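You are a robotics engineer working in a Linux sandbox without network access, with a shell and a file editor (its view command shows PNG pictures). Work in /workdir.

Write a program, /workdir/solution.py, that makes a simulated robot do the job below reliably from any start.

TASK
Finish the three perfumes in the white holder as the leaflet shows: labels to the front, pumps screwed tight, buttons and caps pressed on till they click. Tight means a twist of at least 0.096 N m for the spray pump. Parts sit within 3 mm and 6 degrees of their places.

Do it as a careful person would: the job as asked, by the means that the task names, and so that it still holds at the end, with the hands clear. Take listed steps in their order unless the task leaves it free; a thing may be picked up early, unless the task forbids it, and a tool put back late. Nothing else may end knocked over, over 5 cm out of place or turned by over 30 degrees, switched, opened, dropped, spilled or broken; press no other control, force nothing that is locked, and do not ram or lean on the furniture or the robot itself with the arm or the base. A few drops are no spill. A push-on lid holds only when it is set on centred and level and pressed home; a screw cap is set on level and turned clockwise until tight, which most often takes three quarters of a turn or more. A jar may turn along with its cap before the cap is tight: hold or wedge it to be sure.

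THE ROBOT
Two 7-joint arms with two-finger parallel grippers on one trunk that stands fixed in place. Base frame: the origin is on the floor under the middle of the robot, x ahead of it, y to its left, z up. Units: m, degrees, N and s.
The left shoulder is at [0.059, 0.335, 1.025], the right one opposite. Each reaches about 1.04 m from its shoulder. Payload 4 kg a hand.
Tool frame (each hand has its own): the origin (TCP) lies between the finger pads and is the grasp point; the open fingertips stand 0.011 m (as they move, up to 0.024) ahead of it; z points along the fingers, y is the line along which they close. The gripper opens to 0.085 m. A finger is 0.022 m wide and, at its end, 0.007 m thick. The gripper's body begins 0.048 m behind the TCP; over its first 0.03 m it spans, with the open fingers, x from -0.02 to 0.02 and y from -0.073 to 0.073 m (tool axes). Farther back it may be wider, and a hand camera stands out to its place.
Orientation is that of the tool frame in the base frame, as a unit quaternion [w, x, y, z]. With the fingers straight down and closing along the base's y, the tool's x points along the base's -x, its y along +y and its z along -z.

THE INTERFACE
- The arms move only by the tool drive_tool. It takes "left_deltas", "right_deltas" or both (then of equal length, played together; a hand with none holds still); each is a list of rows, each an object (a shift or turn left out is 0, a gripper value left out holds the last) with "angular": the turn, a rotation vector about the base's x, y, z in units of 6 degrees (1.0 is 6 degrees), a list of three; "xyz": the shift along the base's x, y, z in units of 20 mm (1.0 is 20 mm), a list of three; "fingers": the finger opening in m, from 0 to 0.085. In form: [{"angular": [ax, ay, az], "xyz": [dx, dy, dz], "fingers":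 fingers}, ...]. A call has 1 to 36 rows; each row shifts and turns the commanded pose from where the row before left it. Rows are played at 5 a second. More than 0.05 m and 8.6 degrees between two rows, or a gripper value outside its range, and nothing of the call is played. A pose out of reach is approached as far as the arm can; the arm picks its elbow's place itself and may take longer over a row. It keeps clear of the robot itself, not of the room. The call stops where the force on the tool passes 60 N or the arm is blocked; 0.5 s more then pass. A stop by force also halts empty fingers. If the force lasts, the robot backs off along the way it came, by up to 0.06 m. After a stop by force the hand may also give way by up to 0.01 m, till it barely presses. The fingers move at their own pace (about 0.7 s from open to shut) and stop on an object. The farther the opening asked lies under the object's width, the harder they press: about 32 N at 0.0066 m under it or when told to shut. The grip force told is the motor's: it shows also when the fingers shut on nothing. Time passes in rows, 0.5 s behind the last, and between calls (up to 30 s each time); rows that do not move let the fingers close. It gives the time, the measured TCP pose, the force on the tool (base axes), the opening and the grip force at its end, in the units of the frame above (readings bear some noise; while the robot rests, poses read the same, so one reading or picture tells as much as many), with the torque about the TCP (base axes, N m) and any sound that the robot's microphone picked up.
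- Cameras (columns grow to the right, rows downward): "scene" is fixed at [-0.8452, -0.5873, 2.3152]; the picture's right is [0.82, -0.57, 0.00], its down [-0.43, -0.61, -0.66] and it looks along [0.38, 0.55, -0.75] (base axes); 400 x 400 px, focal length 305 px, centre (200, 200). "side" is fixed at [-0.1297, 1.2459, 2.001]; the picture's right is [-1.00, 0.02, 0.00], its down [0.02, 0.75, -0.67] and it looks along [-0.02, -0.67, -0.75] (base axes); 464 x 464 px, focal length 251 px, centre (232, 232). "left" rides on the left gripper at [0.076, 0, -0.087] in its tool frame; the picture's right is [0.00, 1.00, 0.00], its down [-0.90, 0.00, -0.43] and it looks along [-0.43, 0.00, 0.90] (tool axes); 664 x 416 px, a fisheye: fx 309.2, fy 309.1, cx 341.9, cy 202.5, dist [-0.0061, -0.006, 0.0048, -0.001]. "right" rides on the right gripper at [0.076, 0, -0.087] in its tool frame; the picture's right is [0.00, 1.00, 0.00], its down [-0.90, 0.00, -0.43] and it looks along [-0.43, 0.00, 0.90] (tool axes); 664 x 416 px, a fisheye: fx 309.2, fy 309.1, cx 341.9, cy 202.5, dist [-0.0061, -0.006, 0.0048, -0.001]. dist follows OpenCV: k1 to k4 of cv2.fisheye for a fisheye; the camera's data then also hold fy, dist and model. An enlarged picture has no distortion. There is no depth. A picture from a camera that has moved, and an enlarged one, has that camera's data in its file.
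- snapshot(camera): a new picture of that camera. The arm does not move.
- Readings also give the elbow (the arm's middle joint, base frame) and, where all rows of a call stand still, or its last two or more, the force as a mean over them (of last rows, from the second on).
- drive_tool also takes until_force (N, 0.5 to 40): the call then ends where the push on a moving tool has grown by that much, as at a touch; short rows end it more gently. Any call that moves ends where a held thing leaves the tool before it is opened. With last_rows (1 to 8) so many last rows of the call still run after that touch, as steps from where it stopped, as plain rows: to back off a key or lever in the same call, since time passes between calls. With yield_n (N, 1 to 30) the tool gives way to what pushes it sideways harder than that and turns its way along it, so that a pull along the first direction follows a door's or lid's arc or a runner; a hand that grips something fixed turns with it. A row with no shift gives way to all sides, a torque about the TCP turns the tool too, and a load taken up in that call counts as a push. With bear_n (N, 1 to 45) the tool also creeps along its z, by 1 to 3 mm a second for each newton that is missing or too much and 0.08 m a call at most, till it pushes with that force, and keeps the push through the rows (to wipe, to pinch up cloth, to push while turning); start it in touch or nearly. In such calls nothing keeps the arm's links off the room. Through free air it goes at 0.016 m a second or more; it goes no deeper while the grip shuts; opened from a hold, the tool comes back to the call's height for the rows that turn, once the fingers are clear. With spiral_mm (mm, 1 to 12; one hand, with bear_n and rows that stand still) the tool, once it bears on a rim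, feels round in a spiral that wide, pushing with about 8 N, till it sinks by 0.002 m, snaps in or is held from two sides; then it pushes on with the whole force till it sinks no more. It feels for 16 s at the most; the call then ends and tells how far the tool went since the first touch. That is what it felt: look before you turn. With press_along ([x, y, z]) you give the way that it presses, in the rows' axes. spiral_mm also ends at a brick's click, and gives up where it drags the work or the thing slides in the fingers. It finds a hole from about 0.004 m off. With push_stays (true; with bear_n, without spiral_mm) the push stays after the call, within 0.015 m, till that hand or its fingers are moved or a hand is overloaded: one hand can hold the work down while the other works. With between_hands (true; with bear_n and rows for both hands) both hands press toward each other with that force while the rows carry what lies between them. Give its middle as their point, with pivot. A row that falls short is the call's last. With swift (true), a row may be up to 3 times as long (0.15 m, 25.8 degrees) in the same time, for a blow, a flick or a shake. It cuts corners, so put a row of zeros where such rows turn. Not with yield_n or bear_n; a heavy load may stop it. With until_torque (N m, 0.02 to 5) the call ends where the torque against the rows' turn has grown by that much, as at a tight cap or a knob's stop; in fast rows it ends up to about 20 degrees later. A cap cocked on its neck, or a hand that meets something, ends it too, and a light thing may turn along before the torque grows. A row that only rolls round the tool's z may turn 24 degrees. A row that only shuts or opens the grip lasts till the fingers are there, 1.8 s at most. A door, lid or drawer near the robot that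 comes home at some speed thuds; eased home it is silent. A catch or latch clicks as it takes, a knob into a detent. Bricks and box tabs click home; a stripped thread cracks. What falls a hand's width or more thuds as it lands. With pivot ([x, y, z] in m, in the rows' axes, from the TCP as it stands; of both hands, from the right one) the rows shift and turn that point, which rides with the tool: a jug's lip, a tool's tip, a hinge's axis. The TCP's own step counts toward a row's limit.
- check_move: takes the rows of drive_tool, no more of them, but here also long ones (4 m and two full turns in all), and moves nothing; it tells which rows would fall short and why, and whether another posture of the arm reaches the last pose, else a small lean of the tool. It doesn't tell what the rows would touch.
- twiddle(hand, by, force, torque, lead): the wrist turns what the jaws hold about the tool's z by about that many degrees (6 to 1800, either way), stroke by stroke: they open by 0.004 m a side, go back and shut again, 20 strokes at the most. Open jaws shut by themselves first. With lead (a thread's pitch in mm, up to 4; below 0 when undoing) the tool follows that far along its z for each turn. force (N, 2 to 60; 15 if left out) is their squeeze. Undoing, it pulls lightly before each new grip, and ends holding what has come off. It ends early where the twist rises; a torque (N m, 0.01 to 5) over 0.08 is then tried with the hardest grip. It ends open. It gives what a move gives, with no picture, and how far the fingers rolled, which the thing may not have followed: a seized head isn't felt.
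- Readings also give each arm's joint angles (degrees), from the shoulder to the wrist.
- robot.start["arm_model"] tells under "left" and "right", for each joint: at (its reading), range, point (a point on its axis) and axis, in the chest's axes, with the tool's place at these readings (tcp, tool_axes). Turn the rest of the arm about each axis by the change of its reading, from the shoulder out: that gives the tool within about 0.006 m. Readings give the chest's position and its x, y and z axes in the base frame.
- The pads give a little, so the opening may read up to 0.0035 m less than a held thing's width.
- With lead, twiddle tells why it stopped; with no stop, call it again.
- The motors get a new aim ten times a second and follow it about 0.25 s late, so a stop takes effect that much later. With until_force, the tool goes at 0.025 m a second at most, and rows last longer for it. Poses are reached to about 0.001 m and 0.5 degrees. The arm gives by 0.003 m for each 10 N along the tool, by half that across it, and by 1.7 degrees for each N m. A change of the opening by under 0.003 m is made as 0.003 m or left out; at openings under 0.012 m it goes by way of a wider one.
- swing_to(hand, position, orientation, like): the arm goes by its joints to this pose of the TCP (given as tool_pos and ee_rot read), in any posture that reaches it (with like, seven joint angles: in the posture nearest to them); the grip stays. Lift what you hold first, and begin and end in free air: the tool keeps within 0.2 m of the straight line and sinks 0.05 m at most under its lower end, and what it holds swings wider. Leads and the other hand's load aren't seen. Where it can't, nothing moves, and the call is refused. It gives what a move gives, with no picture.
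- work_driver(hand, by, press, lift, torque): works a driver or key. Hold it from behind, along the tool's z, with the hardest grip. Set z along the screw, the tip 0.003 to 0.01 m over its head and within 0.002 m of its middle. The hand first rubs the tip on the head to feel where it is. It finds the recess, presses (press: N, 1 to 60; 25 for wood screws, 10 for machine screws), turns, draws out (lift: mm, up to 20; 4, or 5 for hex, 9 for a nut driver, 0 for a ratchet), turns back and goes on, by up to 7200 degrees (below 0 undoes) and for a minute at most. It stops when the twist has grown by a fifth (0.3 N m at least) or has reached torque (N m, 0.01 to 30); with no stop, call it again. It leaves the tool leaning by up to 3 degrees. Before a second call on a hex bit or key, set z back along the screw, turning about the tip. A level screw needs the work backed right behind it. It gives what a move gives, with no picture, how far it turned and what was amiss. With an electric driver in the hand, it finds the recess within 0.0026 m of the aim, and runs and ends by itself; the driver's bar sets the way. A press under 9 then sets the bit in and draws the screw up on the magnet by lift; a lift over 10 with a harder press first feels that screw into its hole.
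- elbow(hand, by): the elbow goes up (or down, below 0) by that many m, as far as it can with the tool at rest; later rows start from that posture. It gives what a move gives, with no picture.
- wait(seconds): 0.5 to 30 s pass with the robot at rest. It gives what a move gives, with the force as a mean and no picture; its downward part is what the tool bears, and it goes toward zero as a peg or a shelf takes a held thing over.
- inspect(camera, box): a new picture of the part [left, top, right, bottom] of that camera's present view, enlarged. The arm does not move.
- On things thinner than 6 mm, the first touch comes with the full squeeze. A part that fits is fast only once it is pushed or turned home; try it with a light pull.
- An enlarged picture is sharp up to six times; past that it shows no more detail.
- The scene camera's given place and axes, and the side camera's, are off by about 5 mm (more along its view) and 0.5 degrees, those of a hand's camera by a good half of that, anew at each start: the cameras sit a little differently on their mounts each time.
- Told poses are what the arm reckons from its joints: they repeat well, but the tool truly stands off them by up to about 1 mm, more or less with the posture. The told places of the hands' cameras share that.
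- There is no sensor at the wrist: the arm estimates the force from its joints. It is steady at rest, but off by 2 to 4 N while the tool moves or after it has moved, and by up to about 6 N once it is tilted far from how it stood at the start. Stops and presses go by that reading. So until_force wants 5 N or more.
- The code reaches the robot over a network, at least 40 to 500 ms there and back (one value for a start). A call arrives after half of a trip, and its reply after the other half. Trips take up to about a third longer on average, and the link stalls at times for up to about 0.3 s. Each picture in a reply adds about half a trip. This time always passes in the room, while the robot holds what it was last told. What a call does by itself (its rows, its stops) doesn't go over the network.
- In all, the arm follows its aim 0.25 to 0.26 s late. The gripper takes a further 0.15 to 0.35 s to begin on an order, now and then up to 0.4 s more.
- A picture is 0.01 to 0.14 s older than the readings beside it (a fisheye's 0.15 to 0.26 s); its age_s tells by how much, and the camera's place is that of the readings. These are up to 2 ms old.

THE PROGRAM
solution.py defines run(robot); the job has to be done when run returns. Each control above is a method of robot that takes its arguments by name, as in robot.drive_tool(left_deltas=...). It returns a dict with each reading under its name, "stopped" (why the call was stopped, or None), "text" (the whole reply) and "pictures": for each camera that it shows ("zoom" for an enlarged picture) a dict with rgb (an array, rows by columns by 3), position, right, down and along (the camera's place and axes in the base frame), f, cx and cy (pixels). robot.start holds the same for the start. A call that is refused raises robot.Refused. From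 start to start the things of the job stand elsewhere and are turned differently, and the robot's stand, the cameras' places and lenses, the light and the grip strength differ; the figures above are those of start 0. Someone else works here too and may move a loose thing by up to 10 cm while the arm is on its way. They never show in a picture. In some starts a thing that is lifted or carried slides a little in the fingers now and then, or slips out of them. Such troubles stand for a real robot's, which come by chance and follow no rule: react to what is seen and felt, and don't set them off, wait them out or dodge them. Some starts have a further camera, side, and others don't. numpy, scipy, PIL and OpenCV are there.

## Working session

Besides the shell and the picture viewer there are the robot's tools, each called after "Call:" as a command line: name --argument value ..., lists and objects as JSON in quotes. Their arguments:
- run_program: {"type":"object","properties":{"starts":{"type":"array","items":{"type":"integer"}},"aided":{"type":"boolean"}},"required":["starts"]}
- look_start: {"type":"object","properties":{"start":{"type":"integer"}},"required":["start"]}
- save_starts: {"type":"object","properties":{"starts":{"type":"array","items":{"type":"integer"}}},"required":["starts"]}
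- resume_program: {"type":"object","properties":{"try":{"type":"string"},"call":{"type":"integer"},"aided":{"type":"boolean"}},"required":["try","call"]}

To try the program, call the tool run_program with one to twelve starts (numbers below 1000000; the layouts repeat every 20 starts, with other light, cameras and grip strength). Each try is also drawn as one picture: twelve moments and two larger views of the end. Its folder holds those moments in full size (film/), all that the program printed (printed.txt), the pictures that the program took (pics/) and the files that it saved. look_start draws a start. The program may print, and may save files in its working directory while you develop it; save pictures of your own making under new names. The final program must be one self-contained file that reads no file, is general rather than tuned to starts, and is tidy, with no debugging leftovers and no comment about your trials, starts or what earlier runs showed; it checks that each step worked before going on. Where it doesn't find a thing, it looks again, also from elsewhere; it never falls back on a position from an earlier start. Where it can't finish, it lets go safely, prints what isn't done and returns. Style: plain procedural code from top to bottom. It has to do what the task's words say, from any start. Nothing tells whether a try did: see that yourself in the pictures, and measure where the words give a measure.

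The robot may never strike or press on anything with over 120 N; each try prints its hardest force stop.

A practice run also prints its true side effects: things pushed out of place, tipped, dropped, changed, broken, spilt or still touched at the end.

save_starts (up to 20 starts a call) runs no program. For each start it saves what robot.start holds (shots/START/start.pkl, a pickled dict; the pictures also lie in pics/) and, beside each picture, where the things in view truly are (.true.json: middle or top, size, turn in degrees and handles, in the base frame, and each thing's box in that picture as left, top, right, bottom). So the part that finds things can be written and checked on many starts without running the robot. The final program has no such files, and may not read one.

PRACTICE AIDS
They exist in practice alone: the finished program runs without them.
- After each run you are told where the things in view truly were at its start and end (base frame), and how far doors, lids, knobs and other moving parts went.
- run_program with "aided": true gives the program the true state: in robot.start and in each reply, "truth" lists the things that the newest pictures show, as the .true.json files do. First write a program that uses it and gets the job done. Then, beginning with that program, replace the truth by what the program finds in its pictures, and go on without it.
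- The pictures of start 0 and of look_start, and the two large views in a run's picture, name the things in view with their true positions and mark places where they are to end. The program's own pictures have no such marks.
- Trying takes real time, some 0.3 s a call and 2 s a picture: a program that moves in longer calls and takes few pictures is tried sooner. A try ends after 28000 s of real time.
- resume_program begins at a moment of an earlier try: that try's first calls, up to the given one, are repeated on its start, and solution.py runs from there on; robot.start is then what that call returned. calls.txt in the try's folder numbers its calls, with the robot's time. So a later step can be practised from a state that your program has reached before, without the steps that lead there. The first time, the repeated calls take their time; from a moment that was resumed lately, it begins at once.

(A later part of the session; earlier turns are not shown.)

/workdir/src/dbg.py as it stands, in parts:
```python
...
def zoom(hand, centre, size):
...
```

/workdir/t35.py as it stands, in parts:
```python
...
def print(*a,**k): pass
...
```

Call:
run_program --starts '[91,92,93,95,96,97,98,99,111,113]'

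```text
start 91: the program ran to its end; ended at 1187 s after 597 calls; force stops 0; side effects: none; picture: runs/036_start91/film.png
truly, at the start (base frame, m): square bottle middle [0.52, 0.249, 0.78], turned -85.0 degrees; square bottle middle [0.581, 0.095, 0.78], turned -3.0 degrees; square bottle middle [0.59, 0.523, 0.78], turned 129.0 degrees; spray pump middle [0.665, -0.211, 0.757], turned -63.0 degrees; spray button middle [0.526, 0.193, 0.746], turned -130.0 degrees; tall overcap middle [0.766, 0.046, 0.756], turned 44.0 degrees; spray pump middle [0.574, -0.008, 0.757], turned -67.0 degrees; spray button middle [0.57, 0.274, 0.748], turned -94.0 degrees; tall overcap middle [0.775, 0.241, 0.756], turned 2.0 degrees; spray pump middle [0.658, -0.081, 0.787], turned -90.0 degrees; spray button middle [0.587, 0.228, 0.746], turned 175.0 degrees; tall overcap middle [0.542, -0.071, 0.756], turned -164.0 degrees; pump rest middle [0.658, -0.081, 0.77], turned -90.0 degrees
truly, at the end (base frame, m): square bottle middle [0.684, 0.31, 0.788], turned -90.0 degrees; square bottle middle [0.685, 0.23, 0.788], turned -89.0 degrees; square bottle middle [0.685, 0.15, 0.788], turned -91.0 degrees; spray pump middle [0.684, 0.31, 0.803], turned -147.0 degrees; spray button middle [0.684, 0.31, 0.846], turned -176.0 degrees; tall overcap middle [0.684, 0.31, 0.84], turned 174.0 degrees; spray pump middle [0.685, 0.23, 0.802], turned -165.0 degrees; spray button middle [0.685, 0.23, 0.845], turned -109.0 degrees; tall overcap middle [0.685, 0.23, 0.84], turned 168.0 degrees; spray pump middle [0.685, 0.15, 0.803], turned -71.0 degrees; spray button middle [0.685, 0.15, 0.846], turned 166.0 degrees; tall overcap middle [0.685, 0.15, 0.84], turned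 165.0 degrees; pressure gauge middle [0.605, 0.715, 0.766], turned -90.0 degrees; gauge rest middle [0.605, 0.715, 0.748], turned -90.0 degrees

start 92: the program ran to its end; ended at 1270 s after 580 calls; force stops 0; side effects: none; picture: runs/036_start92/film.png
truly, at the start (base frame, m): square bottle middle [0.671, 0.406, 0.78], turned -78.0 degrees; square bottle middle [0.748, 0.176, 0.78], turned -113.0 degrees; square bottle middle [0.582, 0.532, 0.78], turned -104.0 degrees; spray pump middle [0.619, -0.285, 0.757], turned -63.0 degrees; spray button middle [0.544, 0.117, 0.746], turned 13.0 degrees; tall overcap middle [0.511, -0.109, 0.756], turned 54.0 degrees; spray pump middle [0.582, -0.083, 0.787], turned -87.0 degrees; spray button middle [0.573, 0.066, 0.746], turned -171.0 degrees; tall overcap middle [0.51, -0.224, 0.756], turned -104.0 degrees; spray pump middle [0.586, -0.141, 0.787], turned -87.0 degrees; spray button middle [0.589, 0.254, 0.746], turned 86.0 degrees; tall overcap middle [0.701, -0.16, 0.756], turned -24.0 degrees; pump rest middle [0.586, -0.141, 0.77], turned -87.0 degrees
truly, at the end (base frame, m): square bottle middle [0.685, 0.209, 0.788], turned -89.0 degrees; square bottle middle [0.685, 0.129, 0.788], turned -88.0 degrees; square bottle middle [0.685, 0.049, 0.788], turned -89.0 degrees; spray pump middle [0.685, 0.209, 0.802], turned -164.0 degrees; spray button middle [0.685, 0.209, 0.845], turned 167.0 degrees; tall overcap middle [0.685, 0.209, 0.84], turned 165.0 degrees; spray pump middle [0.685, 0.129, 0.802], turned -59.0 degrees; spray button middle [0.685, 0.129, 0.845], turned 164.0 degrees; tall overcap middle [0.685, 0.129, 0.84], turned 168.0 degrees; spray pump middle [0.685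, 0.049, 0.802], turned -74.0 degrees; spray button middle [0.685, 0.049, 0.845], turned 166.0 degrees; tall overcap middle [0.685, 0.049, 0.84], turned -150.0 degrees; pressure gauge middle [0.605, 0.615, 0.766], turned -90.0 degrees; gauge rest middle [0.605, 0.615, 0.748], turned -90.0 degrees; inlet frame middle [0.565, 0.75, 0.746], turned -90.0 degrees; inlet frame middle [0.655, 0.75, 0.746], turned -90.0 degrees

start 93: the program ran to its end; ended at 1079 s after 586 calls; force stops 0; side effects: none; picture: runs/036_start93/film.png
truly, at the start (base frame, m): square bottle middle [0.79, 0.163, 0.78], turned -87.0 degrees; square bottle middle [0.712, 0.399, 0.78], turned 95.0 degrees; square bottle middle [0.552, 0.167, 0.78], turned 118.0 degrees; spray pump middle [0.561, -0.306, 0.757], turned -81.0 degrees; spray button middle [0.521, -0.019, 0.746], turned -124.0 degrees; tall overcap middle [0.609, -0.051, 0.756], turned 48.0 degrees; spray pump middle [0.56, -0.17, 0.758], turned -172.0 degrees; spray button middle [0.556, -0.053, 0.746], turned 172.0 degrees; tall overcap middle [0.775, -0.097, 0.756], turned -98.0 degrees; spray pump middle [0.696, -0.174, 0.787], turned -87.0 degrees; spray button middle [0.602, 0.123, 0.746], turned 152.0 degrees; tall overcap middle [0.587, 0.049, 0.756], turned -52.0 degrees; pump rest middle [0.696, -0.174, 0.77], turned -87.0 degrees
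truly, at the end (base frame, m): square bottle middle [0.685, 0.16, 0.788], turned -88.0 degrees; square bottle middle [0.685, 0.08, 0.788], turned -89.0 degrees; square bottle middle [0.685, -0.001, 0.788], turned -90.0 degrees; spray pump middle [0.685, 0.16, 0.802], turned -164.0 degrees; spray button middle [0.685, 0.16, 0.845], turned 168.0 degrees; tall overcap middle [0.685, 0.16, 0.84], turned 167.0 degrees; spray pump middle [0.685, 0.08, 0.802], turned 169.0 degrees; spray button middle [0.685, 0.08, 0.845], turned -162.0 degrees; tall overcap middle [0.685, 0.08, 0.84], turned -159.0 degrees; spray pump middle [0.685, -0.001, 0.802], turned -75.0 degrees; spray button middle [0.685, -0.001, 0.845], turned -151.0 degrees; tall overcap middle [0.685, -0.001, 0.84], turned -151.0 degrees; pressure gauge middle [0.605, 0.565, 0.766], turned -90.0 degrees; gauge rest middle [0.605, 0.565, 0.748], turned -90.0 degrees; inlet frame middle [0.565, 0.7, 0.746], turned -90.0 degrees; inlet frame middle [0.655, 0.7, 0.746], turned -90.0 degrees

start 95: the program ran to its end; ended at 1067 s after 615 calls; force stops 0; side effects: none; picture: runs/036_start95/film.png
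truly, at the start (base frame, m): square bottle middle [0.565, 0.203, 0.78], turned 14.0 degrees; square bottle middle [0.778, 0.0, 0.78], turned 152.0 degrees; square bottle middle [0.579, 0.384, 0.78], turned -35.0 degrees; spray pump middle [0.623, -0.277, 0.787], turned -79.0 degrees; spray button middle [0.608, 0.138, 0.746], turned 76.0 degrees; tall overcap middle [0.745, -0.194, 0.756], turned -101.0 degrees; spray pump middle [0.593, -0.089, 0.758], turned -62.0 degrees; spray button middle [0.511, 0.119, 0.748], turned -79.0 degrees; tall overcap middle [0.784, -0.067, 0.756], turned 87.0 degrees; spray pump middle [0.612, -0.22, 0.787], turned -79.0 degrees; spray button middle [0.588, 0.078, 0.748], turned -78.0 degrees; tall overcap middle [0.605, 0.032, 0.756], turned 88.0 degrees; pump rest middle [0.612, -0.22, 0.77], turned -79.0 degrees; pressure gauge middle [0.605, 0.565, 0.766], turned -90.0 degrees; gauge rest middle [0.605, 0.565, 0.748], turned -90.0 degrees
truly, at the end (base frame, m): square bottle middle [0.685, 0.159, 0.788], turned -89.0 degrees; square bottle middle [0.685, 0.079, 0.788], turned -89.0 degrees; square bottle middle [0.685, 0.0, 0.788], turned -89.0 degrees; spray pump middle [0.685, 0.159, 0.802], turned -43.0 degrees; spray button middle [0.685, 0.159, 0.845], turned 157.0 degrees; tall overcap middle [0.685, 0.159, 0.84], turned -173.0 degrees; spray pump middle [0.685, 0.079, 0.802], turned -166.0 degrees; spray button middle [0.685, 0.079, 0.845], turned -77.0 degrees; tall overcap middle [0.685, 0.079, 0.84], turned 176.0 degrees; spray pump middle [0.685, 0.0, 0.803], turned -56.0 degrees; spray button middle [0.685, 0.0, 0.846], turned -49.0 degrees; tall overcap middle [0.685, 0.0, 0.84], turned 156.0 degrees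; pressure gauge middle [0.605, 0.565, 0.766], turned -90.0 degrees; gauge rest middle [0.605, 0.565, 0.748], turned -90.0 degrees; inlet frame middle [0.565, 0.7, 0.746], turned -90.0 degrees; inlet frame middle [0.655, 0.7, 0.746], turned -90.0 degrees

start 96: the program ran to its end; ended at 1065 s after 557 calls; force stops 0; side effects: none; picture: runs/036_start96/film.png
truly, at the start (base frame, m): square bottle middle [0.689, 0.338, 0.78], turned 112.0 degrees; square bottle middle [0.558, 0.149, 0.78], turned 8.0 degrees; square bottle middle [0.594, 0.332, 0.78], turned -75.0 degrees; spray pump middle [0.559, -0.368, 0.787], turned -93.0 degrees; spray button middle [0.533, -0.044, 0.746], turned -22.0 degrees; tall overcap middle [0.744, -0.121, 0.756], turned 56.0 degrees; spray pump middle [0.589, -0.154, 0.758], turned 134.0 degrees; spray button middle [0.571, 0.018, 0.746], turned 3.0 degrees; tall overcap middle [0.747, -0.23, 0.756], turned 22.0 degrees; spray pump middle [0.564, -0.253, 0.787], turned -107.0 degrees; spray button middle [0.566, 0.056, 0.746], turned 5.0 degrees; tall overcap middle [0.662, -0.181, 0.756], turned -179.0 degrees; pump rest middle [0.562, -0.311, 0.77], turned -93.0 degrees
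truly, at the end (base frame, m): square bottle middle [0.685, 0.11, 0.788], turned -89.0 degrees; square bottle middle [0.685, 0.03, 0.788], turned -89.0 degrees; square bottle middle [0.684, -0.051, 0.788], turned -90.0 degrees; spray pump middle [0.685, 0.11, 0.802], turned -59.0 degrees; spray button middle [0.685, 0.11, 0.845], turned 162.0 degrees; tall overcap middle [0.685, 0.11, 0.84], turned -180.0 degrees; spray pump middle [0.685, 0.03, 0.802], turned 167.0 degrees; spray button middle [0.685, 0.03, 0.845], turned 166.0 degrees; tall overcap middle [0.685, 0.03, 0.84], turned -178.0 degrees; spray pump middle [0.684, -0.051, 0.803], turned -86.0 degrees; spray button middle [0.684, -0.051, 0.846], turned 164.0 degrees; tall overcap middle [0.684, -0.051, 0.84], turned -150.0 degrees; pressure gauge middle [0.605, 0.515, 0.766], turned -90.0 degrees; gauge rest middle [0.605, 0.515, 0.748], turned -90.0 degrees; inlet frame middle [0.565, 0.65, 0.746], turned -90.0 degrees; pump rest middle [0.562, -0.311, 0.77], turned -93.0 degrees

start 97: the program ran to its end; ended at 1137 s after 643 calls; force stops 0; side effects: none; picture: runs/036_start97/film.png
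truly, at the start (base frame, m): square bottle middle [0.589, 0.257, 0.78], turned 8.0 degrees; square bottle middle [0.76, 0.285, 0.78], turned 136.0 degrees; square bottle middle [0.547, 0.428, 0.78], turned -108.0 degrees; spray pump middle [0.688, -0.26, 0.787], turned -66.0 degrees; spray button middle [0.572, 0.208, 0.746], turned 14.0 degrees; tall overcap middle [0.811, -0.172, 0.756], turned -124.0 degrees; spray pump middle [0.542, -0.035, 0.758], turned 123.0 degrees; spray button middle [0.545, 0.135, 0.746], turned 63.0 degrees; tall overcap middle [0.518, -0.194, 0.756], turned 85.0 degrees; spray pump middle [0.665, -0.207, 0.787], turned -66.0 degrees; spray button middle [0.614, 0.198, 0.746], turned 108.0 degrees; tall overcap middle [0.641, -0.072, 0.756], turned 172.0 degrees; pump rest middle [0.665, -0.207, 0.77], turned -66.0 degrees
truly, at the end (base frame, m): square bottle middle [0.685, 0.21, 0.788], turned -89.0 degrees; square bottle middle [0.685, 0.13, 0.788], turned -90.0 degrees; square bottle middle [0.685, 0.05, 0.788], turned -90.0 degrees; spray pump middle [0.685, 0.21, 0.802], turned -28.0 degrees; spray button middle [0.685, 0.21, 0.845], turned 168.0 degrees; tall overcap middle [0.685, 0.21, 0.84], turned 166.0 degrees; spray pump middle [0.685, 0.13, 0.802], turned 168.0 degrees; spray button middle [0.685, 0.13, 0.845], turned 140.0 degrees; tall overcap middle [0.685, 0.13, 0.84], turned -165.0 degrees; spray pump middle [0.685, 0.05, 0.802], turned -45.0 degrees; spray button middle [0.685, 0.05, 0.845], turned 147.0 degrees; tall overcap middle [0.685, 0.05, 0.84], turned -119.0 degrees; pressure gauge middle [0.605, 0.615, 0.766], turned -90.0 degrees; gauge rest middle [0.605, 0.615, 0.748], turned -90.0 degrees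; inlet frame middle [0.565, 0.75, 0.746], turned -90.0 degrees; inlet frame middle [0.655, 0.75, 0.746], turned -90.0 degrees

start 98: the program ran to its end; ended at 1504 s after 695 calls; force stops 0; side effects: none; picture: runs/036_start98/film.png
truly, at the start (base frame, m): square bottle middle [0.599, 0.169, 0.78], turned 139.0 degrees; square bottle middle [0.652, 0.321, 0.78], turned -143.0 degrees; square bottle middle [0.606, 0.432, 0.78], turned -90.0 degrees; spray pump middle [0.562, -0.26, 0.787], turned -84.0 degrees; spray button middle [0.561, 0.103, 0.746], turned -10.0 degrees; tall overcap middle [0.672, -0.159, 0.756], turned -50.0 degrees; spray pump middle [0.596, -0.006, 0.758], turned 159.0 degrees; spray button middle [0.517, 0.095, 0.746], turned 40.0 degrees; tall overcap middle [0.768, 0.049, 0.756], turned 68.0 degrees; spray pump middle [0.555, -0.202, 0.787], turned -84.0 degrees; spray button middle [0.544, 0.24, 0.746], turned 107.0 degrees; tall overcap middle [0.809, 0.171, 0.756], turned -174.0 degrees; pump rest middle [0.555, -0.202, 0.77], turned -84.0 degrees
truly, at the end (base frame, m): square bottle middle [0.685, 0.21, 0.788], turned -89.0 degrees; square bottle middle [0.685, 0.13, 0.788], turned -89.0 degrees; square bottle middle [0.685, 0.05, 0.788], turned -89.0 degrees; spray pump middle [0.685, 0.21, 0.802], turned -44.0 degrees; spray button middle [0.685, 0.21, 0.845], turned -152.0 degrees; tall overcap middle [0.685, 0.21, 0.84], turned -165.0 degrees; spray pump middle [0.685, 0.13, 0.802], turned 133.0 degrees; spray button middle [0.685, 0.13, 0.845], turned -162.0 degrees; tall overcap middle [0.685, 0.13, 0.84], turned 161.0 degrees; spray pump middle [0.685, 0.05, 0.802], turned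 -62.0 degrees; spray button middle [0.685, 0.05, 0.845], turned 142.0 degrees; tall overcap middle [0.685, 0.05, 0.84], turned 155.0 degrees; pressure gauge middle [0.605, 0.615, 0.766], turned -90.0 degrees; gauge rest middle [0.605, 0.615, 0.748], turned -90.0 degrees; inlet frame middle [0.565, 0.75, 0.746], turned -90.0 degrees; inlet frame middle [0.655, 0.75, 0.746], turned -90.0 degrees
purple button: it is no longer there

start 99: the program ran to its end; ended at 1197 s after 691 calls; force stops 0; side effects: none; picture: runs/036_start99/film.png
truly, at the start (base frame, m): square bottle middle [0.716, 0.403, 0.78], turned -17.0 degrees; square bottle middle [0.576, 0.239, 0.78], turned -53.0 degrees; square bottle middle [0.625, 0.41, 0.78], turned -66.0 degrees; spray pump middle [0.608, -0.242, 0.787], turned -82.0 degrees; spray button middle [0.604, 0.066, 0.746], turned 131.0 degrees; tall overcap middle [0.764, 0.085, 0.756], turned -78.0 degrees; spray pump middle [0.583, -0.061, 0.757], turned 81.0 degrees; spray button middle [0.528, 0.022, 0.746], turned -64.0 degrees; tall overcap middle [0.702, -0.176, 0.756], turned -69.0 degrees; spray pump middle [0.599, -0.184, 0.787], turned -82.0 degrees; spray button middle [0.555, 0.17, 0.746], turned 21.0 degrees; tall overcap middle [0.608, 0.013, 0.756], turned 118.0 degrees; pump rest middle [0.599, -0.184, 0.77], turned -82.0 degrees; pressure gauge middle [0.605, 0.515, 0.766], turned -90.0 degrees; gauge rest middle [0.605, 0.515, 0.748], turned -90.0 degrees
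truly, at the end (base frame, m): square bottle middle [0.685, 0.11, 0.788], turned -88.0 degrees; square bottle middle [0.685, 0.029, 0.788], turned -89.0 degrees; square bottle middle [0.685, -0.05, 0.788], turned -89.0 degrees; spray pump middle [0.685, 0.11, 0.802], turned -58.0 degrees; spray button middle [0.685, 0.11, 0.845], turned -165.0 degrees; tall overcap middle [0.685, 0.11, 0.84], turned -122.0 degrees; spray pump middle [0.685, 0.029, 0.802], turned 103.0 degrees; spray button middle [0.685, 0.029, 0.845], turned 176.0 degrees; tall overcap middle [0.685, 0.029, 0.84], turned -166.0 degrees; spray pump middle [0.685, -0.05, 0.802], turned -74.0 degrees; spray button middle [0.685, -0.05, 0.845], turned 166.0 degrees; tall overcap middle [0.685, -0.05, 0.84], turned -169.0 degrees; pressure gauge middle [0.605, 0.515, 0.766], turned -90.0 degrees; gauge rest middle [0.605, 0.515, 0.748], turned -90.0 degrees; inlet frame middle [0.565, 0.65, 0.746], turned -90.0 degrees; inlet frame middle [0.655, 0.65, 0.746], turned -90.0 degrees
green button: it is no longer there

start 111: the program ran to its end; ended at 1112 s after 604 calls; force stops 0; side effects: none; picture: runs/036_start111/film.png
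truly, at the start (base frame, m): square bottle middle [0.52, 0.249, 0.78], turned -85.0 degrees; square bottle middle [0.581, 0.095, 0.78], turned -3.0 degrees; square bottle middle [0.59, 0.523, 0.78], turned 129.0 degrees; spray pump middle [0.665, -0.211, 0.757], turned -63.0 degrees; spray button middle [0.526, 0.193, 0.746], turned -130.0 degrees; tall overcap middle [0.766, 0.046, 0.756], turned 44.0 degrees; spray pump middle [0.574, -0.008, 0.757], turned -67.0 degrees; spray button middle [0.57, 0.274, 0.748], turned -94.0 degrees; tall overcap middle [0.775, 0.241, 0.756], turned 2.0 degrees; spray pump middle [0.658, -0.081, 0.787], turned -90.0 degrees; spray button middle [0.587, 0.228, 0.746], turned 175.0 degrees; tall overcap middle [0.542, -0.071, 0.756], turned -164.0 degrees; pump rest middle [0.658, -0.081, 0.77], turned -90.0 degrees
truly, at the end (base frame, m): square bottle middle [0.685, 0.31, 0.788], turned -89.0 degrees; square bottle middle [0.686, 0.231, 0.788], turned -90.0 degrees; square bottle middle [0.685, 0.15, 0.788], turned -89.0 degrees; spray pump middle [0.685, 0.31, 0.802], turned -149.0 degrees; spray button middle [0.685, 0.31, 0.845], turned 178.0 degrees; tall overcap middle [0.685, 0.31, 0.84], turned 170.0 degrees; spray pump middle [0.686, 0.231, 0.803], turned -163.0 degrees; spray button middle [0.686, 0.231, 0.846], turned -108.0 degrees; tall overcap middle [0.686, 0.231, 0.84], turned -164.0 degrees; spray pump middle [0.685, 0.15, 0.803], turned -68.0 degrees; spray button middle [0.685, 0.15, 0.846], turned 164.0 degrees; tall overcap middle [0.685, 0.15, 0.84], turned 166.0 degrees; pressure gauge middle [0.605, 0.715, 0.766], turned -90.0 degrees; gauge rest middle [0.605, 0.715, 0.748], turned -90.0 degrees

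start 113: the program ran to its end; ended at 1063 s after 586 calls; force stops 0; side effects: none; picture: runs/036_start113/film.png
truly, at the start (base frame, m): square bottle middle [0.79, 0.163, 0.78], turned -87.0 degrees; square bottle middle [0.712, 0.399, 0.78], turned 95.0 degrees; square bottle middle [0.552, 0.167, 0.78], turned 118.0 degrees; spray pump middle [0.561, -0.306, 0.757], turned -81.0 degrees; spray button middle [0.521, -0.019, 0.746], turned -124.0 degrees; tall overcap middle [0.609, -0.051, 0.756], turned 48.0 degrees; spray pump middle [0.56, -0.17, 0.758], turned -172.0 degrees; spray button middle [0.556, -0.053, 0.746], turned 172.0 degrees; tall overcap middle [0.775, -0.097, 0.756], turned -98.0 degrees; spray pump middle [0.696, -0.174, 0.787], turned -87.0 degrees; spray button middle [0.602, 0.123, 0.746], turned 152.0 degrees; tall overcap middle [0.587, 0.049, 0.756], turned -52.0 degrees; pump rest middle [0.696, -0.174, 0.77], turned -87.0 degrees
truly, at the end (base frame, m): square bottle middle [0.685, 0.16, 0.788], turned -89.0 degrees; square bottle middle [0.685, 0.08, 0.788], turned -89.0 degrees; square bottle middle [0.685, -0.001, 0.788], turned -89.0 degrees; spray pump middle [0.685, 0.16, 0.802], turned -163.0 degrees; spray button middle [0.685, 0.16, 0.845], turned 167.0 degrees; tall overcap middle [0.685, 0.16, 0.84], turned 166.0 degrees; spray pump middle [0.685, 0.08, 0.802], turned 168.0 degrees; spray button middle [0.685, 0.08, 0.845], turned -155.0 degrees; tall overcap middle [0.685, 0.08, 0.84], turned -155.0 degrees; spray pump middle [0.685, -0.001, 0.802], turned -73.0 degrees; spray button middle [0.685, -0.001, 0.845], turned -151.0 degrees; tall overcap middle [0.685, -0.001, 0.84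], turned -150.0 degrees; pressure gauge middle [0.605, 0.565, 0.766], turned -90.0 degrees; gauge rest middle [0.605, 0.565, 0.748], turned -90.0 degrees; inlet frame middle [0.565, 0.7, 0.746], turned -90.0 degrees; inlet frame middle [0.655, 0.7, 0.746], turned -90.0 degrees
```

```bash
cd /workdir && for d in runs/036_start*; do echo "== $d: $(cat $d/printed.txt | tr '\n' '|') twiddles: $(grep -c twiddle $d/calls.txt)"; done; ls runs/036_start98 runs/036_start98/film; grep -n "twiddle" runs/036_start98/calls.txt | cut -c1-400
```

```text
== runs/036_start111:  twiddles: 3
== runs/036_start113:  twiddles: 3
== runs/036_start91:  twiddles: 3
== runs/036_start92:  twiddles: 3
== runs/036_start93:  twiddles: 3
== runs/036_start95:  twiddles: 3
== runs/036_start96:  twiddles: 3
== runs/036_start97:  twiddles: 3
== runs/036_start98: purple button: it is no longer there| twiddles: 3
== runs/036_start99: green button: it is no longer there| twiddles: 3
runs/036_start98:
calls.txt
film
film.png
pics
printed.txt
solution.py

runs/036_start98/film:
00_0s.png
01_34s.png
02_90s.png
03_129s.png
04_186s.png
05_262s.png
06_479s.png
07_699s.png
08_891s.png
09_1043s.png
10_1289s.png
11_1504s.png
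210:210 433.1 s twiddle
290:290 663.8 s twiddle
361:361 845.9 s twiddle
```

View /workdir/runs/036_start98/film.png

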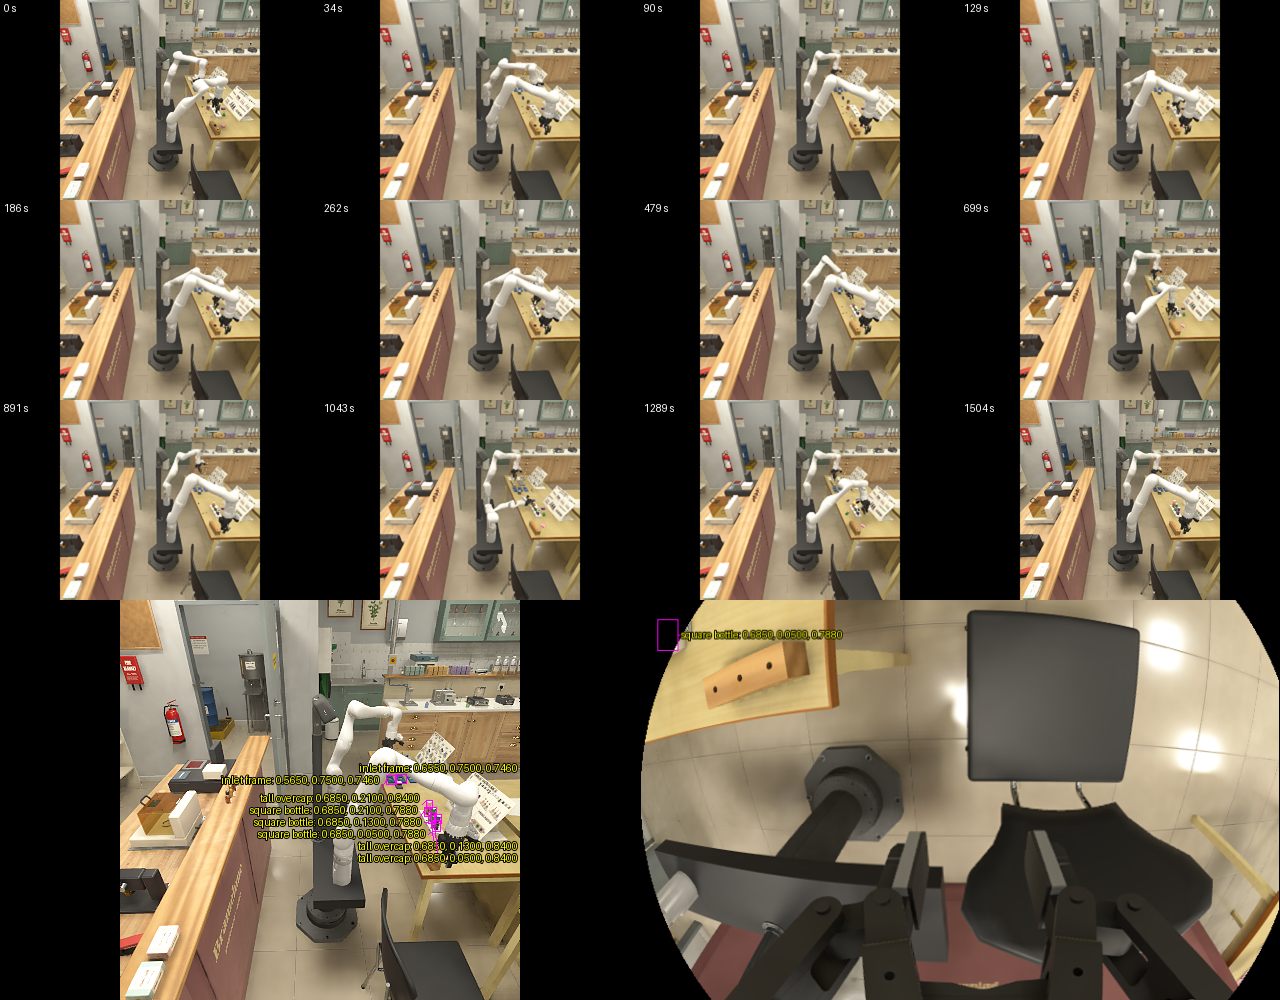

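```bash
cd /workdir && python - <<'E'
import glob,os
from PIL import Image, ImageDraw
ds=sorted(glob.glob('runs/036_start*'),key=lambda s:int(s.split('start')[1]))
W=380
M=Image.new('RGB',(W*5,W*2))
for i,d in enumerate(ds):
    ps=sorted(glob.glob(d+'/pics/*.png'))
    z=[p for p in ps if 'zoom' in p]
    p=z[-1]
    im=Image.open(p).convert('RGB'); im.thumbnail((W,W))
    ImageDraw.Draw(im).text((4,4),d.split('_')[1]+' '+os.path.basename(p),fill=(255,0,0))
    M.paste(im,((i%5)*W,(i//5)*W))
    print(d,len(ps),len(z),p)
M.save('end036.png')
E
grep -n "no longer there" -B25 -A12 solution.py | sed -n 1,110p; sed -n 362,470p runs/036_start98/calls.txt | awk '{printf "%s:%s:%s ", $1,$2,$4} END{print ""}'; ls runs/036_start98/pics | grep png | tr '\n' ' ' | cut -c1-4500
```

```text
runs/036_start91 105 101 runs/036_start91/pics/647_zoom.png
runs/036_start92 102 98 runs/036_start92/pics/633_zoom.png
runs/036_start93 102 98 runs/036_start93/pics/631_zoom.png
runs/036_start95 107 103 runs/036_start95/pics/661_zoom.png
runs/036_start96 99 95 runs/036_start96/pics/604_zoom.png
runs/036_start97 111 107 runs/036_start97/pics/690_zoom.png
runs/036_start98 121 117 runs/036_start98/pics/750_zoom.png
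runs/036_start99 120 116 runs/036_start99/pics/738_zoom.png
runs/036_start111 107 103 runs/036_start111/pics/651_zoom.png
runs/036_start113 102 98 runs/036_start113/pics/631_zoom.png
1443-    fits = [(*refine([view], form, U @ hold, axes, (2, 0.4, 1, 0.7, 2, 0.7), 0.001), 1.15)]
1444-    # It may have slid or turned between the pads; of fits that are as good, the nearest counts.
1445-    far = min(0.024, form['radius'])
1446-    shifts = np.array([(x, y, 0) for x in np.arange(-far, far, 0.0006) for y in (-0.0006, 0, 0.0006)]) @ axes[:3, :3].T
1447-    for depth in np.arange(-4, 7) / 6:
1448-        poses = [nudged(U @ hold, axes, np.array([0, 0, depth * far / MM, 0, turn, 0])) for turn in range(-24, 25, 3)]
1449-        T = search([view], form, poses, shifts, 0.0006)[1]
1450-        fits.append((*refine([view], form, T, axes, (2, 0.4, 1.5, 0.7, 3, 0.7), 0.001), 1 - 0.2 * abs(depth)))
1451-    T, clear, _, _ = max(fits, key=lambda fit: fit[2] * fit[3] if fit[2] > 0 else -1)
1452-    if key[1] == 'pump':
1453-        poses = [nudged(T, T @ pose(0.01 * Z), np.r_[0, 0, 0, lean * unit(np.cross(Z, U[:3, 1] @ T[:3, :3]))]) for lean in np.arange(-5, 5.1, 0.5)]
1454-        T, clear, _ = refine([view], form, search([view], form, poses, np.zeros((1, 3)), 0.0006)[1], axes, (1, 0.4, 1, 0.7, 1, 0.7), 0.001)
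1455-    if clear > 0.33:
1456-        S['held'] = key, np.linalg.inv(U) @ T
1457-    return clear > 0.33
1458-
1459-
1460-def reach_for(hand, key, U, rise=0.3):
1461-    """From above the grasp U, bring the open fingers round a part, following it by sight."""
1462-    grasp = np.linalg.inv(S['things'][key]) @ U
1463-    for stages in ((0.012, 0.004, 0), (0,), (0,), ()):
1464-        T, clear = sight(hand, key, S['things'][key], rise)
1465-        if clear < 0.35:
1466-            if key not in S['seated']:
1467-                del S['things'][key]
1468:            raise Trouble('it is no longer there')
1469-        S['things'][key], U = T, T @ grasp
1470-        miss = np.linalg.inv(U) @ tool(hand)
1471-        if (abs(miss[:3, 3]) < (0.001, 0.0015, 0.001)).all() and angle_between(U, tool(hand)) < 4:
1472-            return
1473-        creep(hand, [moved(U, height * way_out(U)) for height in stages], until_force=9)
1474-    if (tool(hand) - U)[2, 3] > 0.002:
1475-        raise Trouble('the fingers met something on the way down')
1476-
1477-
1478-def holding(hand):
1479-    return S['span'] - 0.0025 < width(hand) < S['span'] + 0.002
1480-
362:847.0:drive_tool 363:848.9:drive_tool 364:850.7:wait 365:851.1:inspect 366:852.2:check_move 367:853.6:drive_tool 368:855.1:drive_tool 369:856.3:drive_tool 370:858.0:wait 371:858.6:inspect 372:861.1:check_move 373:862.4:drive_tool 374:869.4:drive_tool 375:871.0:drive_tool 376:872.7:wait 377:873.1:inspect 378:876.1:drive_tool 379:877.4:drive_tool 380:878.5:drive_tool 381:880.2:wait 382:880.7:inspect 383:883.0:drive_tool 384:883.5:check_move 385:885.3:drive_tool 386:889.3:drive_tool 387:890.9:wait 388:891.4:inspect 389:892.2:check_move 390:895.2:drive_tool 391:896.9:wait 392:897.3:inspect 393:898.0:check_move 394:900.1:drive_tool 395:901.8:wait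 396:902.3:inspect 397:903.0:check_move 398:905.3:drive_tool 399:906.9:wait 400:907.4:inspect 401:908.1:check_move 402:911.7:drive_tool 403:912.2:check_move 404:915.0:drive_tool 405:916.6:wait 406:917.1:inspect 407:917.9:check_move 408:920.0:drive_tool 409:921.7:wait 410:922.3:inspect 411:926.2:check_move 412:930.8:drive_tool 413:932.0:drive_tool 414:933.7:wait 415:934.1:inspect 416:935.5:check_move 417:936.8:drive_tool 418:939.7:drive_tool 419:940.9:drive_tool 420:942.5:wait 421:943.0:inspect 422:945.3:check_move 423:946.5:drive_tool 424:949.4:drive_tool 425:951.2:drive_tool 426:952.9:wait 427:953.4:inspect 428:956.3:drive_tool 429:957.6:drive_tool 430:958.8:drive_tool 431:960.4:wait 432:961.0:inspect 433:963.2:drive_tool 434:964.1:check_move 435:965.3:drive_tool 436:970.6:drive_tool 437:972.0:drive_tool 438:973.5:drive_tool 439:975.1:wait 440:975.5:inspect 441:976.7:inspect 442:978.3:drive_tool 443:979.5:drive_tool 444:980.7:drive_tool 445:985.1:drive_tool 446:987.6:drive_tool 447:989.5:drive_tool 448:991.2:wait 449:991.7:inspect 450:994.0:drive_tool 451:1002.0:swing_to 452:1002.6:check_move 453:1005.8:drive_tool 454:1007.0:drive_tool 455:1008.7:wait 456:1009.2:inspect 457:1011.3:check_move 458:1012.5:drive_tool 459:1015.2:drive_tool 460:1016.9:drive_tool 461:1018.5:wait 462:1019.0:inspect 463:1021.9:drive_tool 464:1023.2:drive_tool 465:1024.4:drive_tool 466:1026.1:wait 467:1026.6:inspect 468:1028.7:drive_tool 469:1029.5:check_move 470:1030.7:drive_tool 
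000_left.png 000_right.png 000_scene.png 000_side.png 008_zoom.png 013_zoom.png 018_zoom.png 023_zoom.png 028_zoom.png 036_zoom.png 041_zoom.png 046_zoom.png 053_zoom.png 064_zoom.png 070_zoom.png 080_zoom.png 081_zoom.png 093_zoom.png 100_zoom.png 107_zoom.png 115_zoom.png 121_zoom.png 130_zoom.png 131_zoom.png 141_zoom.png 148_zoom.png 156_zoom.png 163_zoom.png 168_zoom.png 177_zoom.png 178_zoom.png 189_zoom.png 195_zoom.png 202_zoom.png 208_zoom.png 214_zoom.png 222_zoom.png 223_zoom.png 235_zoom.png 241_zoom.png 247_zoom.png 253_zoom.png 259_zoom.png 266_zoom.png 271_zoom.png 279_zoom.png 289_zoom.png 296_zoom.png 301_zoom.png 308_zoom.png 309_zoom.png 321_zoom.png 327_zoom.png 333_zoom.png 339_zoom.png 345_zoom.png 355_zoom.png 360_zoom.png 367_zoom.png 368_zoom.png 377_zoom.png 378_zoom.png 390_zoom.png 400_zoom.png 405_zoom.png 408_zoom.png 414_zoom.png 420_zoom.png 426_zoom.png 431_zoom.png 438_zoom.png 442_zoom.png 446_zoom.png 450_zoom.png 456_zoom.png 460_zoom.png 465_zoom.png 472_zoom.png 478_zoom.png 483_zoom.png 491_zoom.png 492_zoom.png 501_zoom.png 508_zoom.png 514_zoom.png 519_zoom.png 527_zoom.png 528_zoom.png 537_zoom.png 544_zoom.png 552_zoom.png 557_zoom.png 566_zoom.png 567_zoom.png 575_zoom.png 582_zoom.png 589_zoom.png 594_zoom.png 601_zoom.png 611_zoom.png 618_zoom.png 623_zoom.png 630_zoom.png 640_zoom.png 650_zoom.png 655_zoom.png 664_zoom.png 665_zoom.png 674_zoom.png 682_zoom.png 690_zoom.png 695_zoom.png 703_zoom.png 704_zoom.png 713_zoom.png 721_zoom.png 727_zoom.png 732_zoom.png 740_zoom.png 741_zoom.png 750_zoom.png 
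```

View /workdir/end036.png

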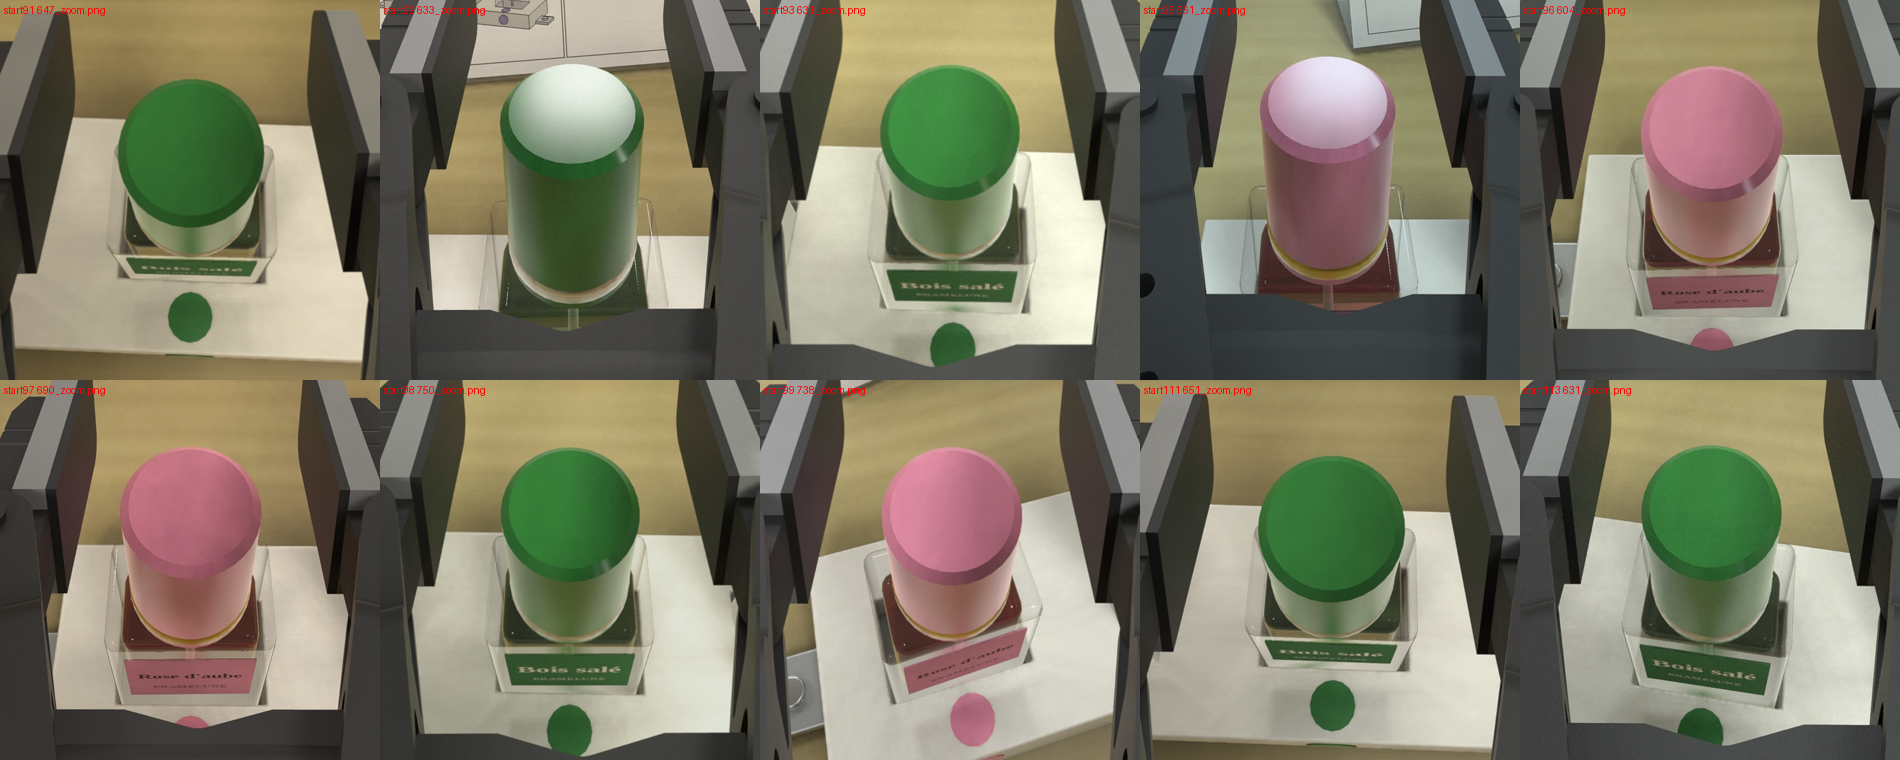

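```bash
cd /workdir && python - <<'E'
import glob,os
from PIL import Image, ImageDraw
def mont(d,ids,out,W=310,cols=6):
    rows=(len(ids)+cols-1)//cols
    M=Image.new('RGB',(W*cols,W*rows))
    for i,k in enumerate(ids):
        p=f'{d}/pics/{k:03d}_zoom.png'
        im=Image.open(p).convert('RGB'); im.thumbnail((W,W))
        ImageDraw.Draw(im).text((4,4),str(k),fill=(255,0,0))
        M.paste(im,((i%cols)*W,(i//cols)*W))
    M.save(out)
mont('runs/036_start98',[408,414,420,426,431,438,442,446,450,456,460,465],'m98.png')
ids=[int(os.path.basename(p)[:3]) for p in sorted(glob.glob('runs/036_start99/pics/*zoom.png'))]
print(ids)
L=[l.split() for l in open('runs/036_start99/calls.txt')]
print([ (l[0],l[1]) for l in L if 'twiddle' in l])
tw=[int(l[0]) for l in L if 'twiddle' in l][-1]
ids=[k for k in ids if k>tw+40][:30]
mont('runs/036_start99',ids,'m99.png',W=240,cols=8)
E
```

```text
[8, 13, 17, 22, 26, 33, 38, 42, 49, 60, 66, 75, 76, 87, 94, 101, 108, 114, 123, 124, 134, 141, 147, 154, 160, 169, 170, 180, 186, 193, 199, 205, 208, 216, 217, 229, 238, 243, 249, 255, 263, 268, 284, 290, 296, 303, 304, 316, 324, 330, 336, 342, 350, 356, 363, 364, 376, 384, 389, 395, 400, 406, 411, 419, 420, 429, 436, 443, 450, 456, 460, 464, 468, 474, 478, 484, 490, 496, 502, 507, 515, 516, 525, 532, 538, 543, 552, 553, 561, 568, 575, 580, 587, 597, 603, 608, 611, 620, 621, 630, 637, 645, 650, 657, 667, 675, 680, 689, 690, 699, 706, 714, 719, 728, 729, 738]
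[('213', '340.1'), ('294', '543.5'), ('350', '691.0')]
```

View /workdir/m98.png

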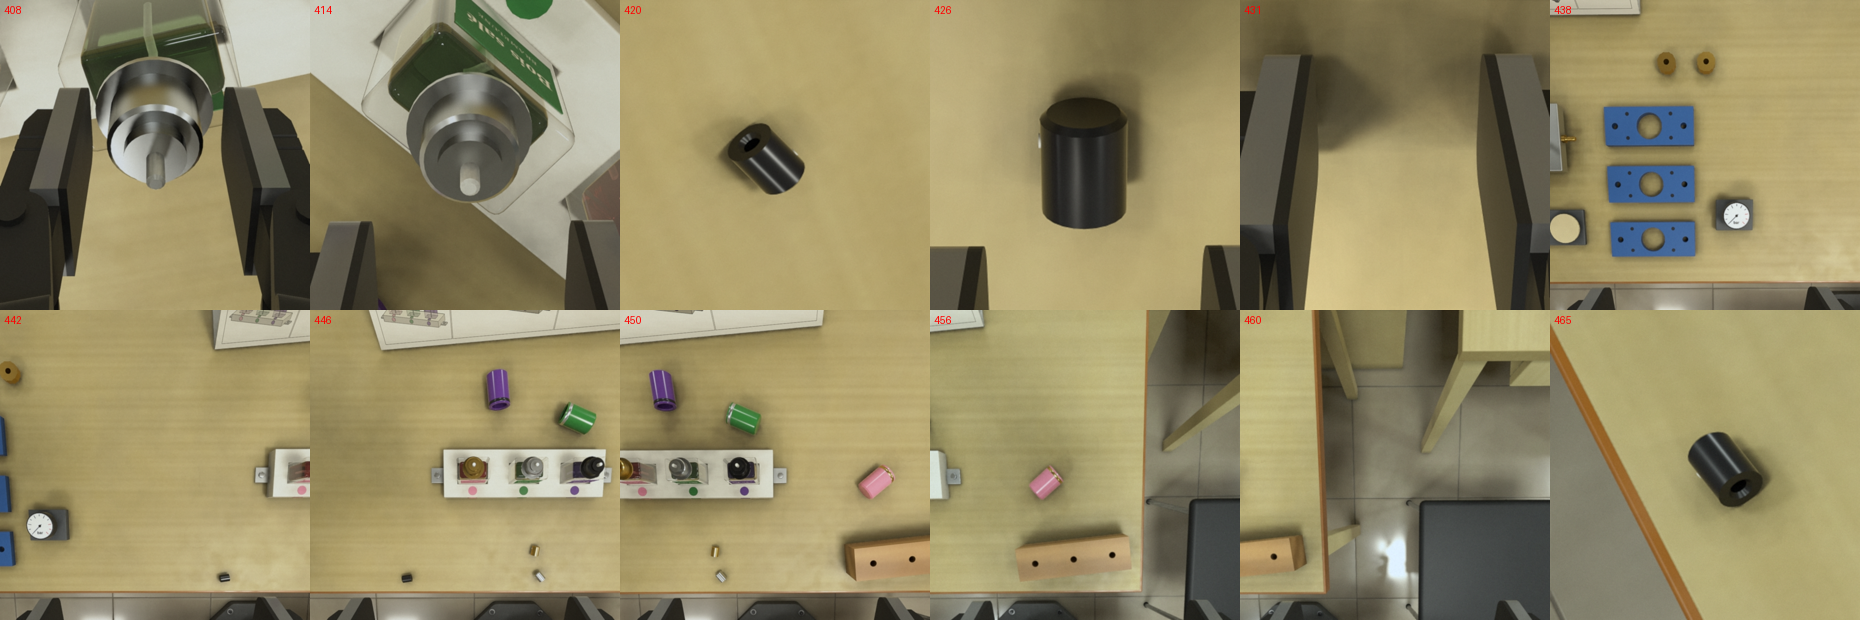

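View /workdir/m99.png

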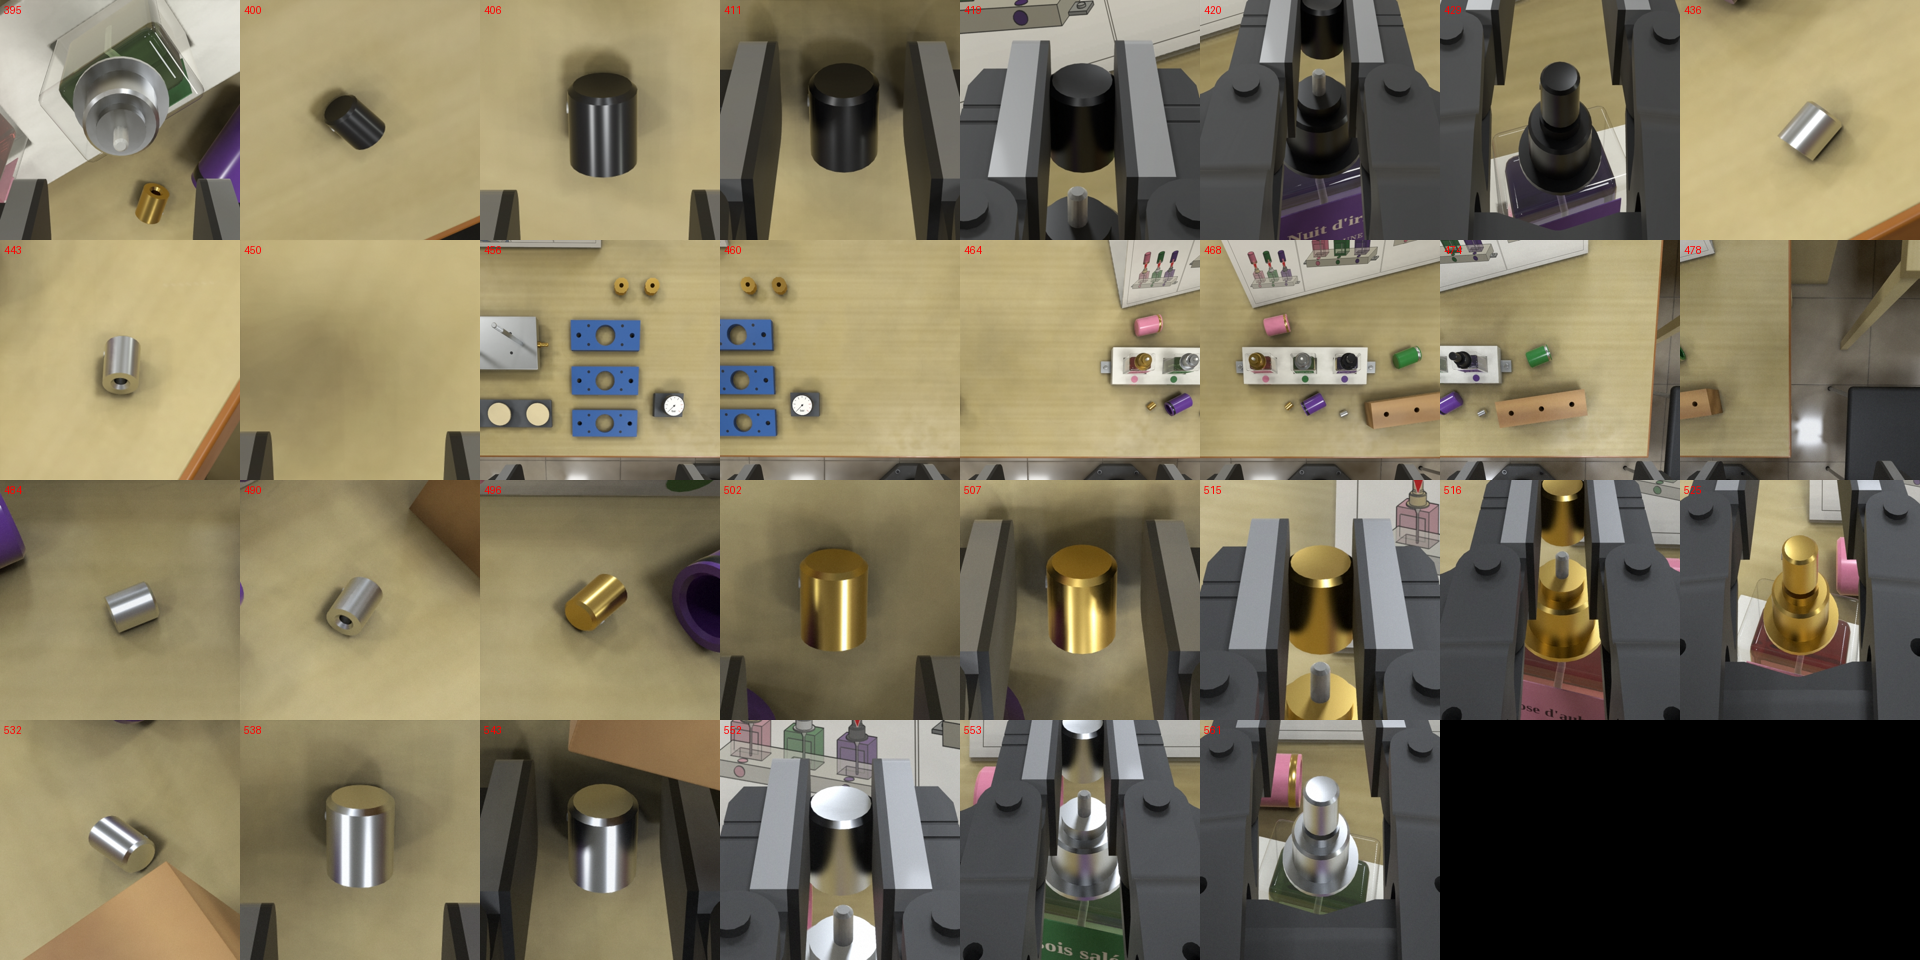

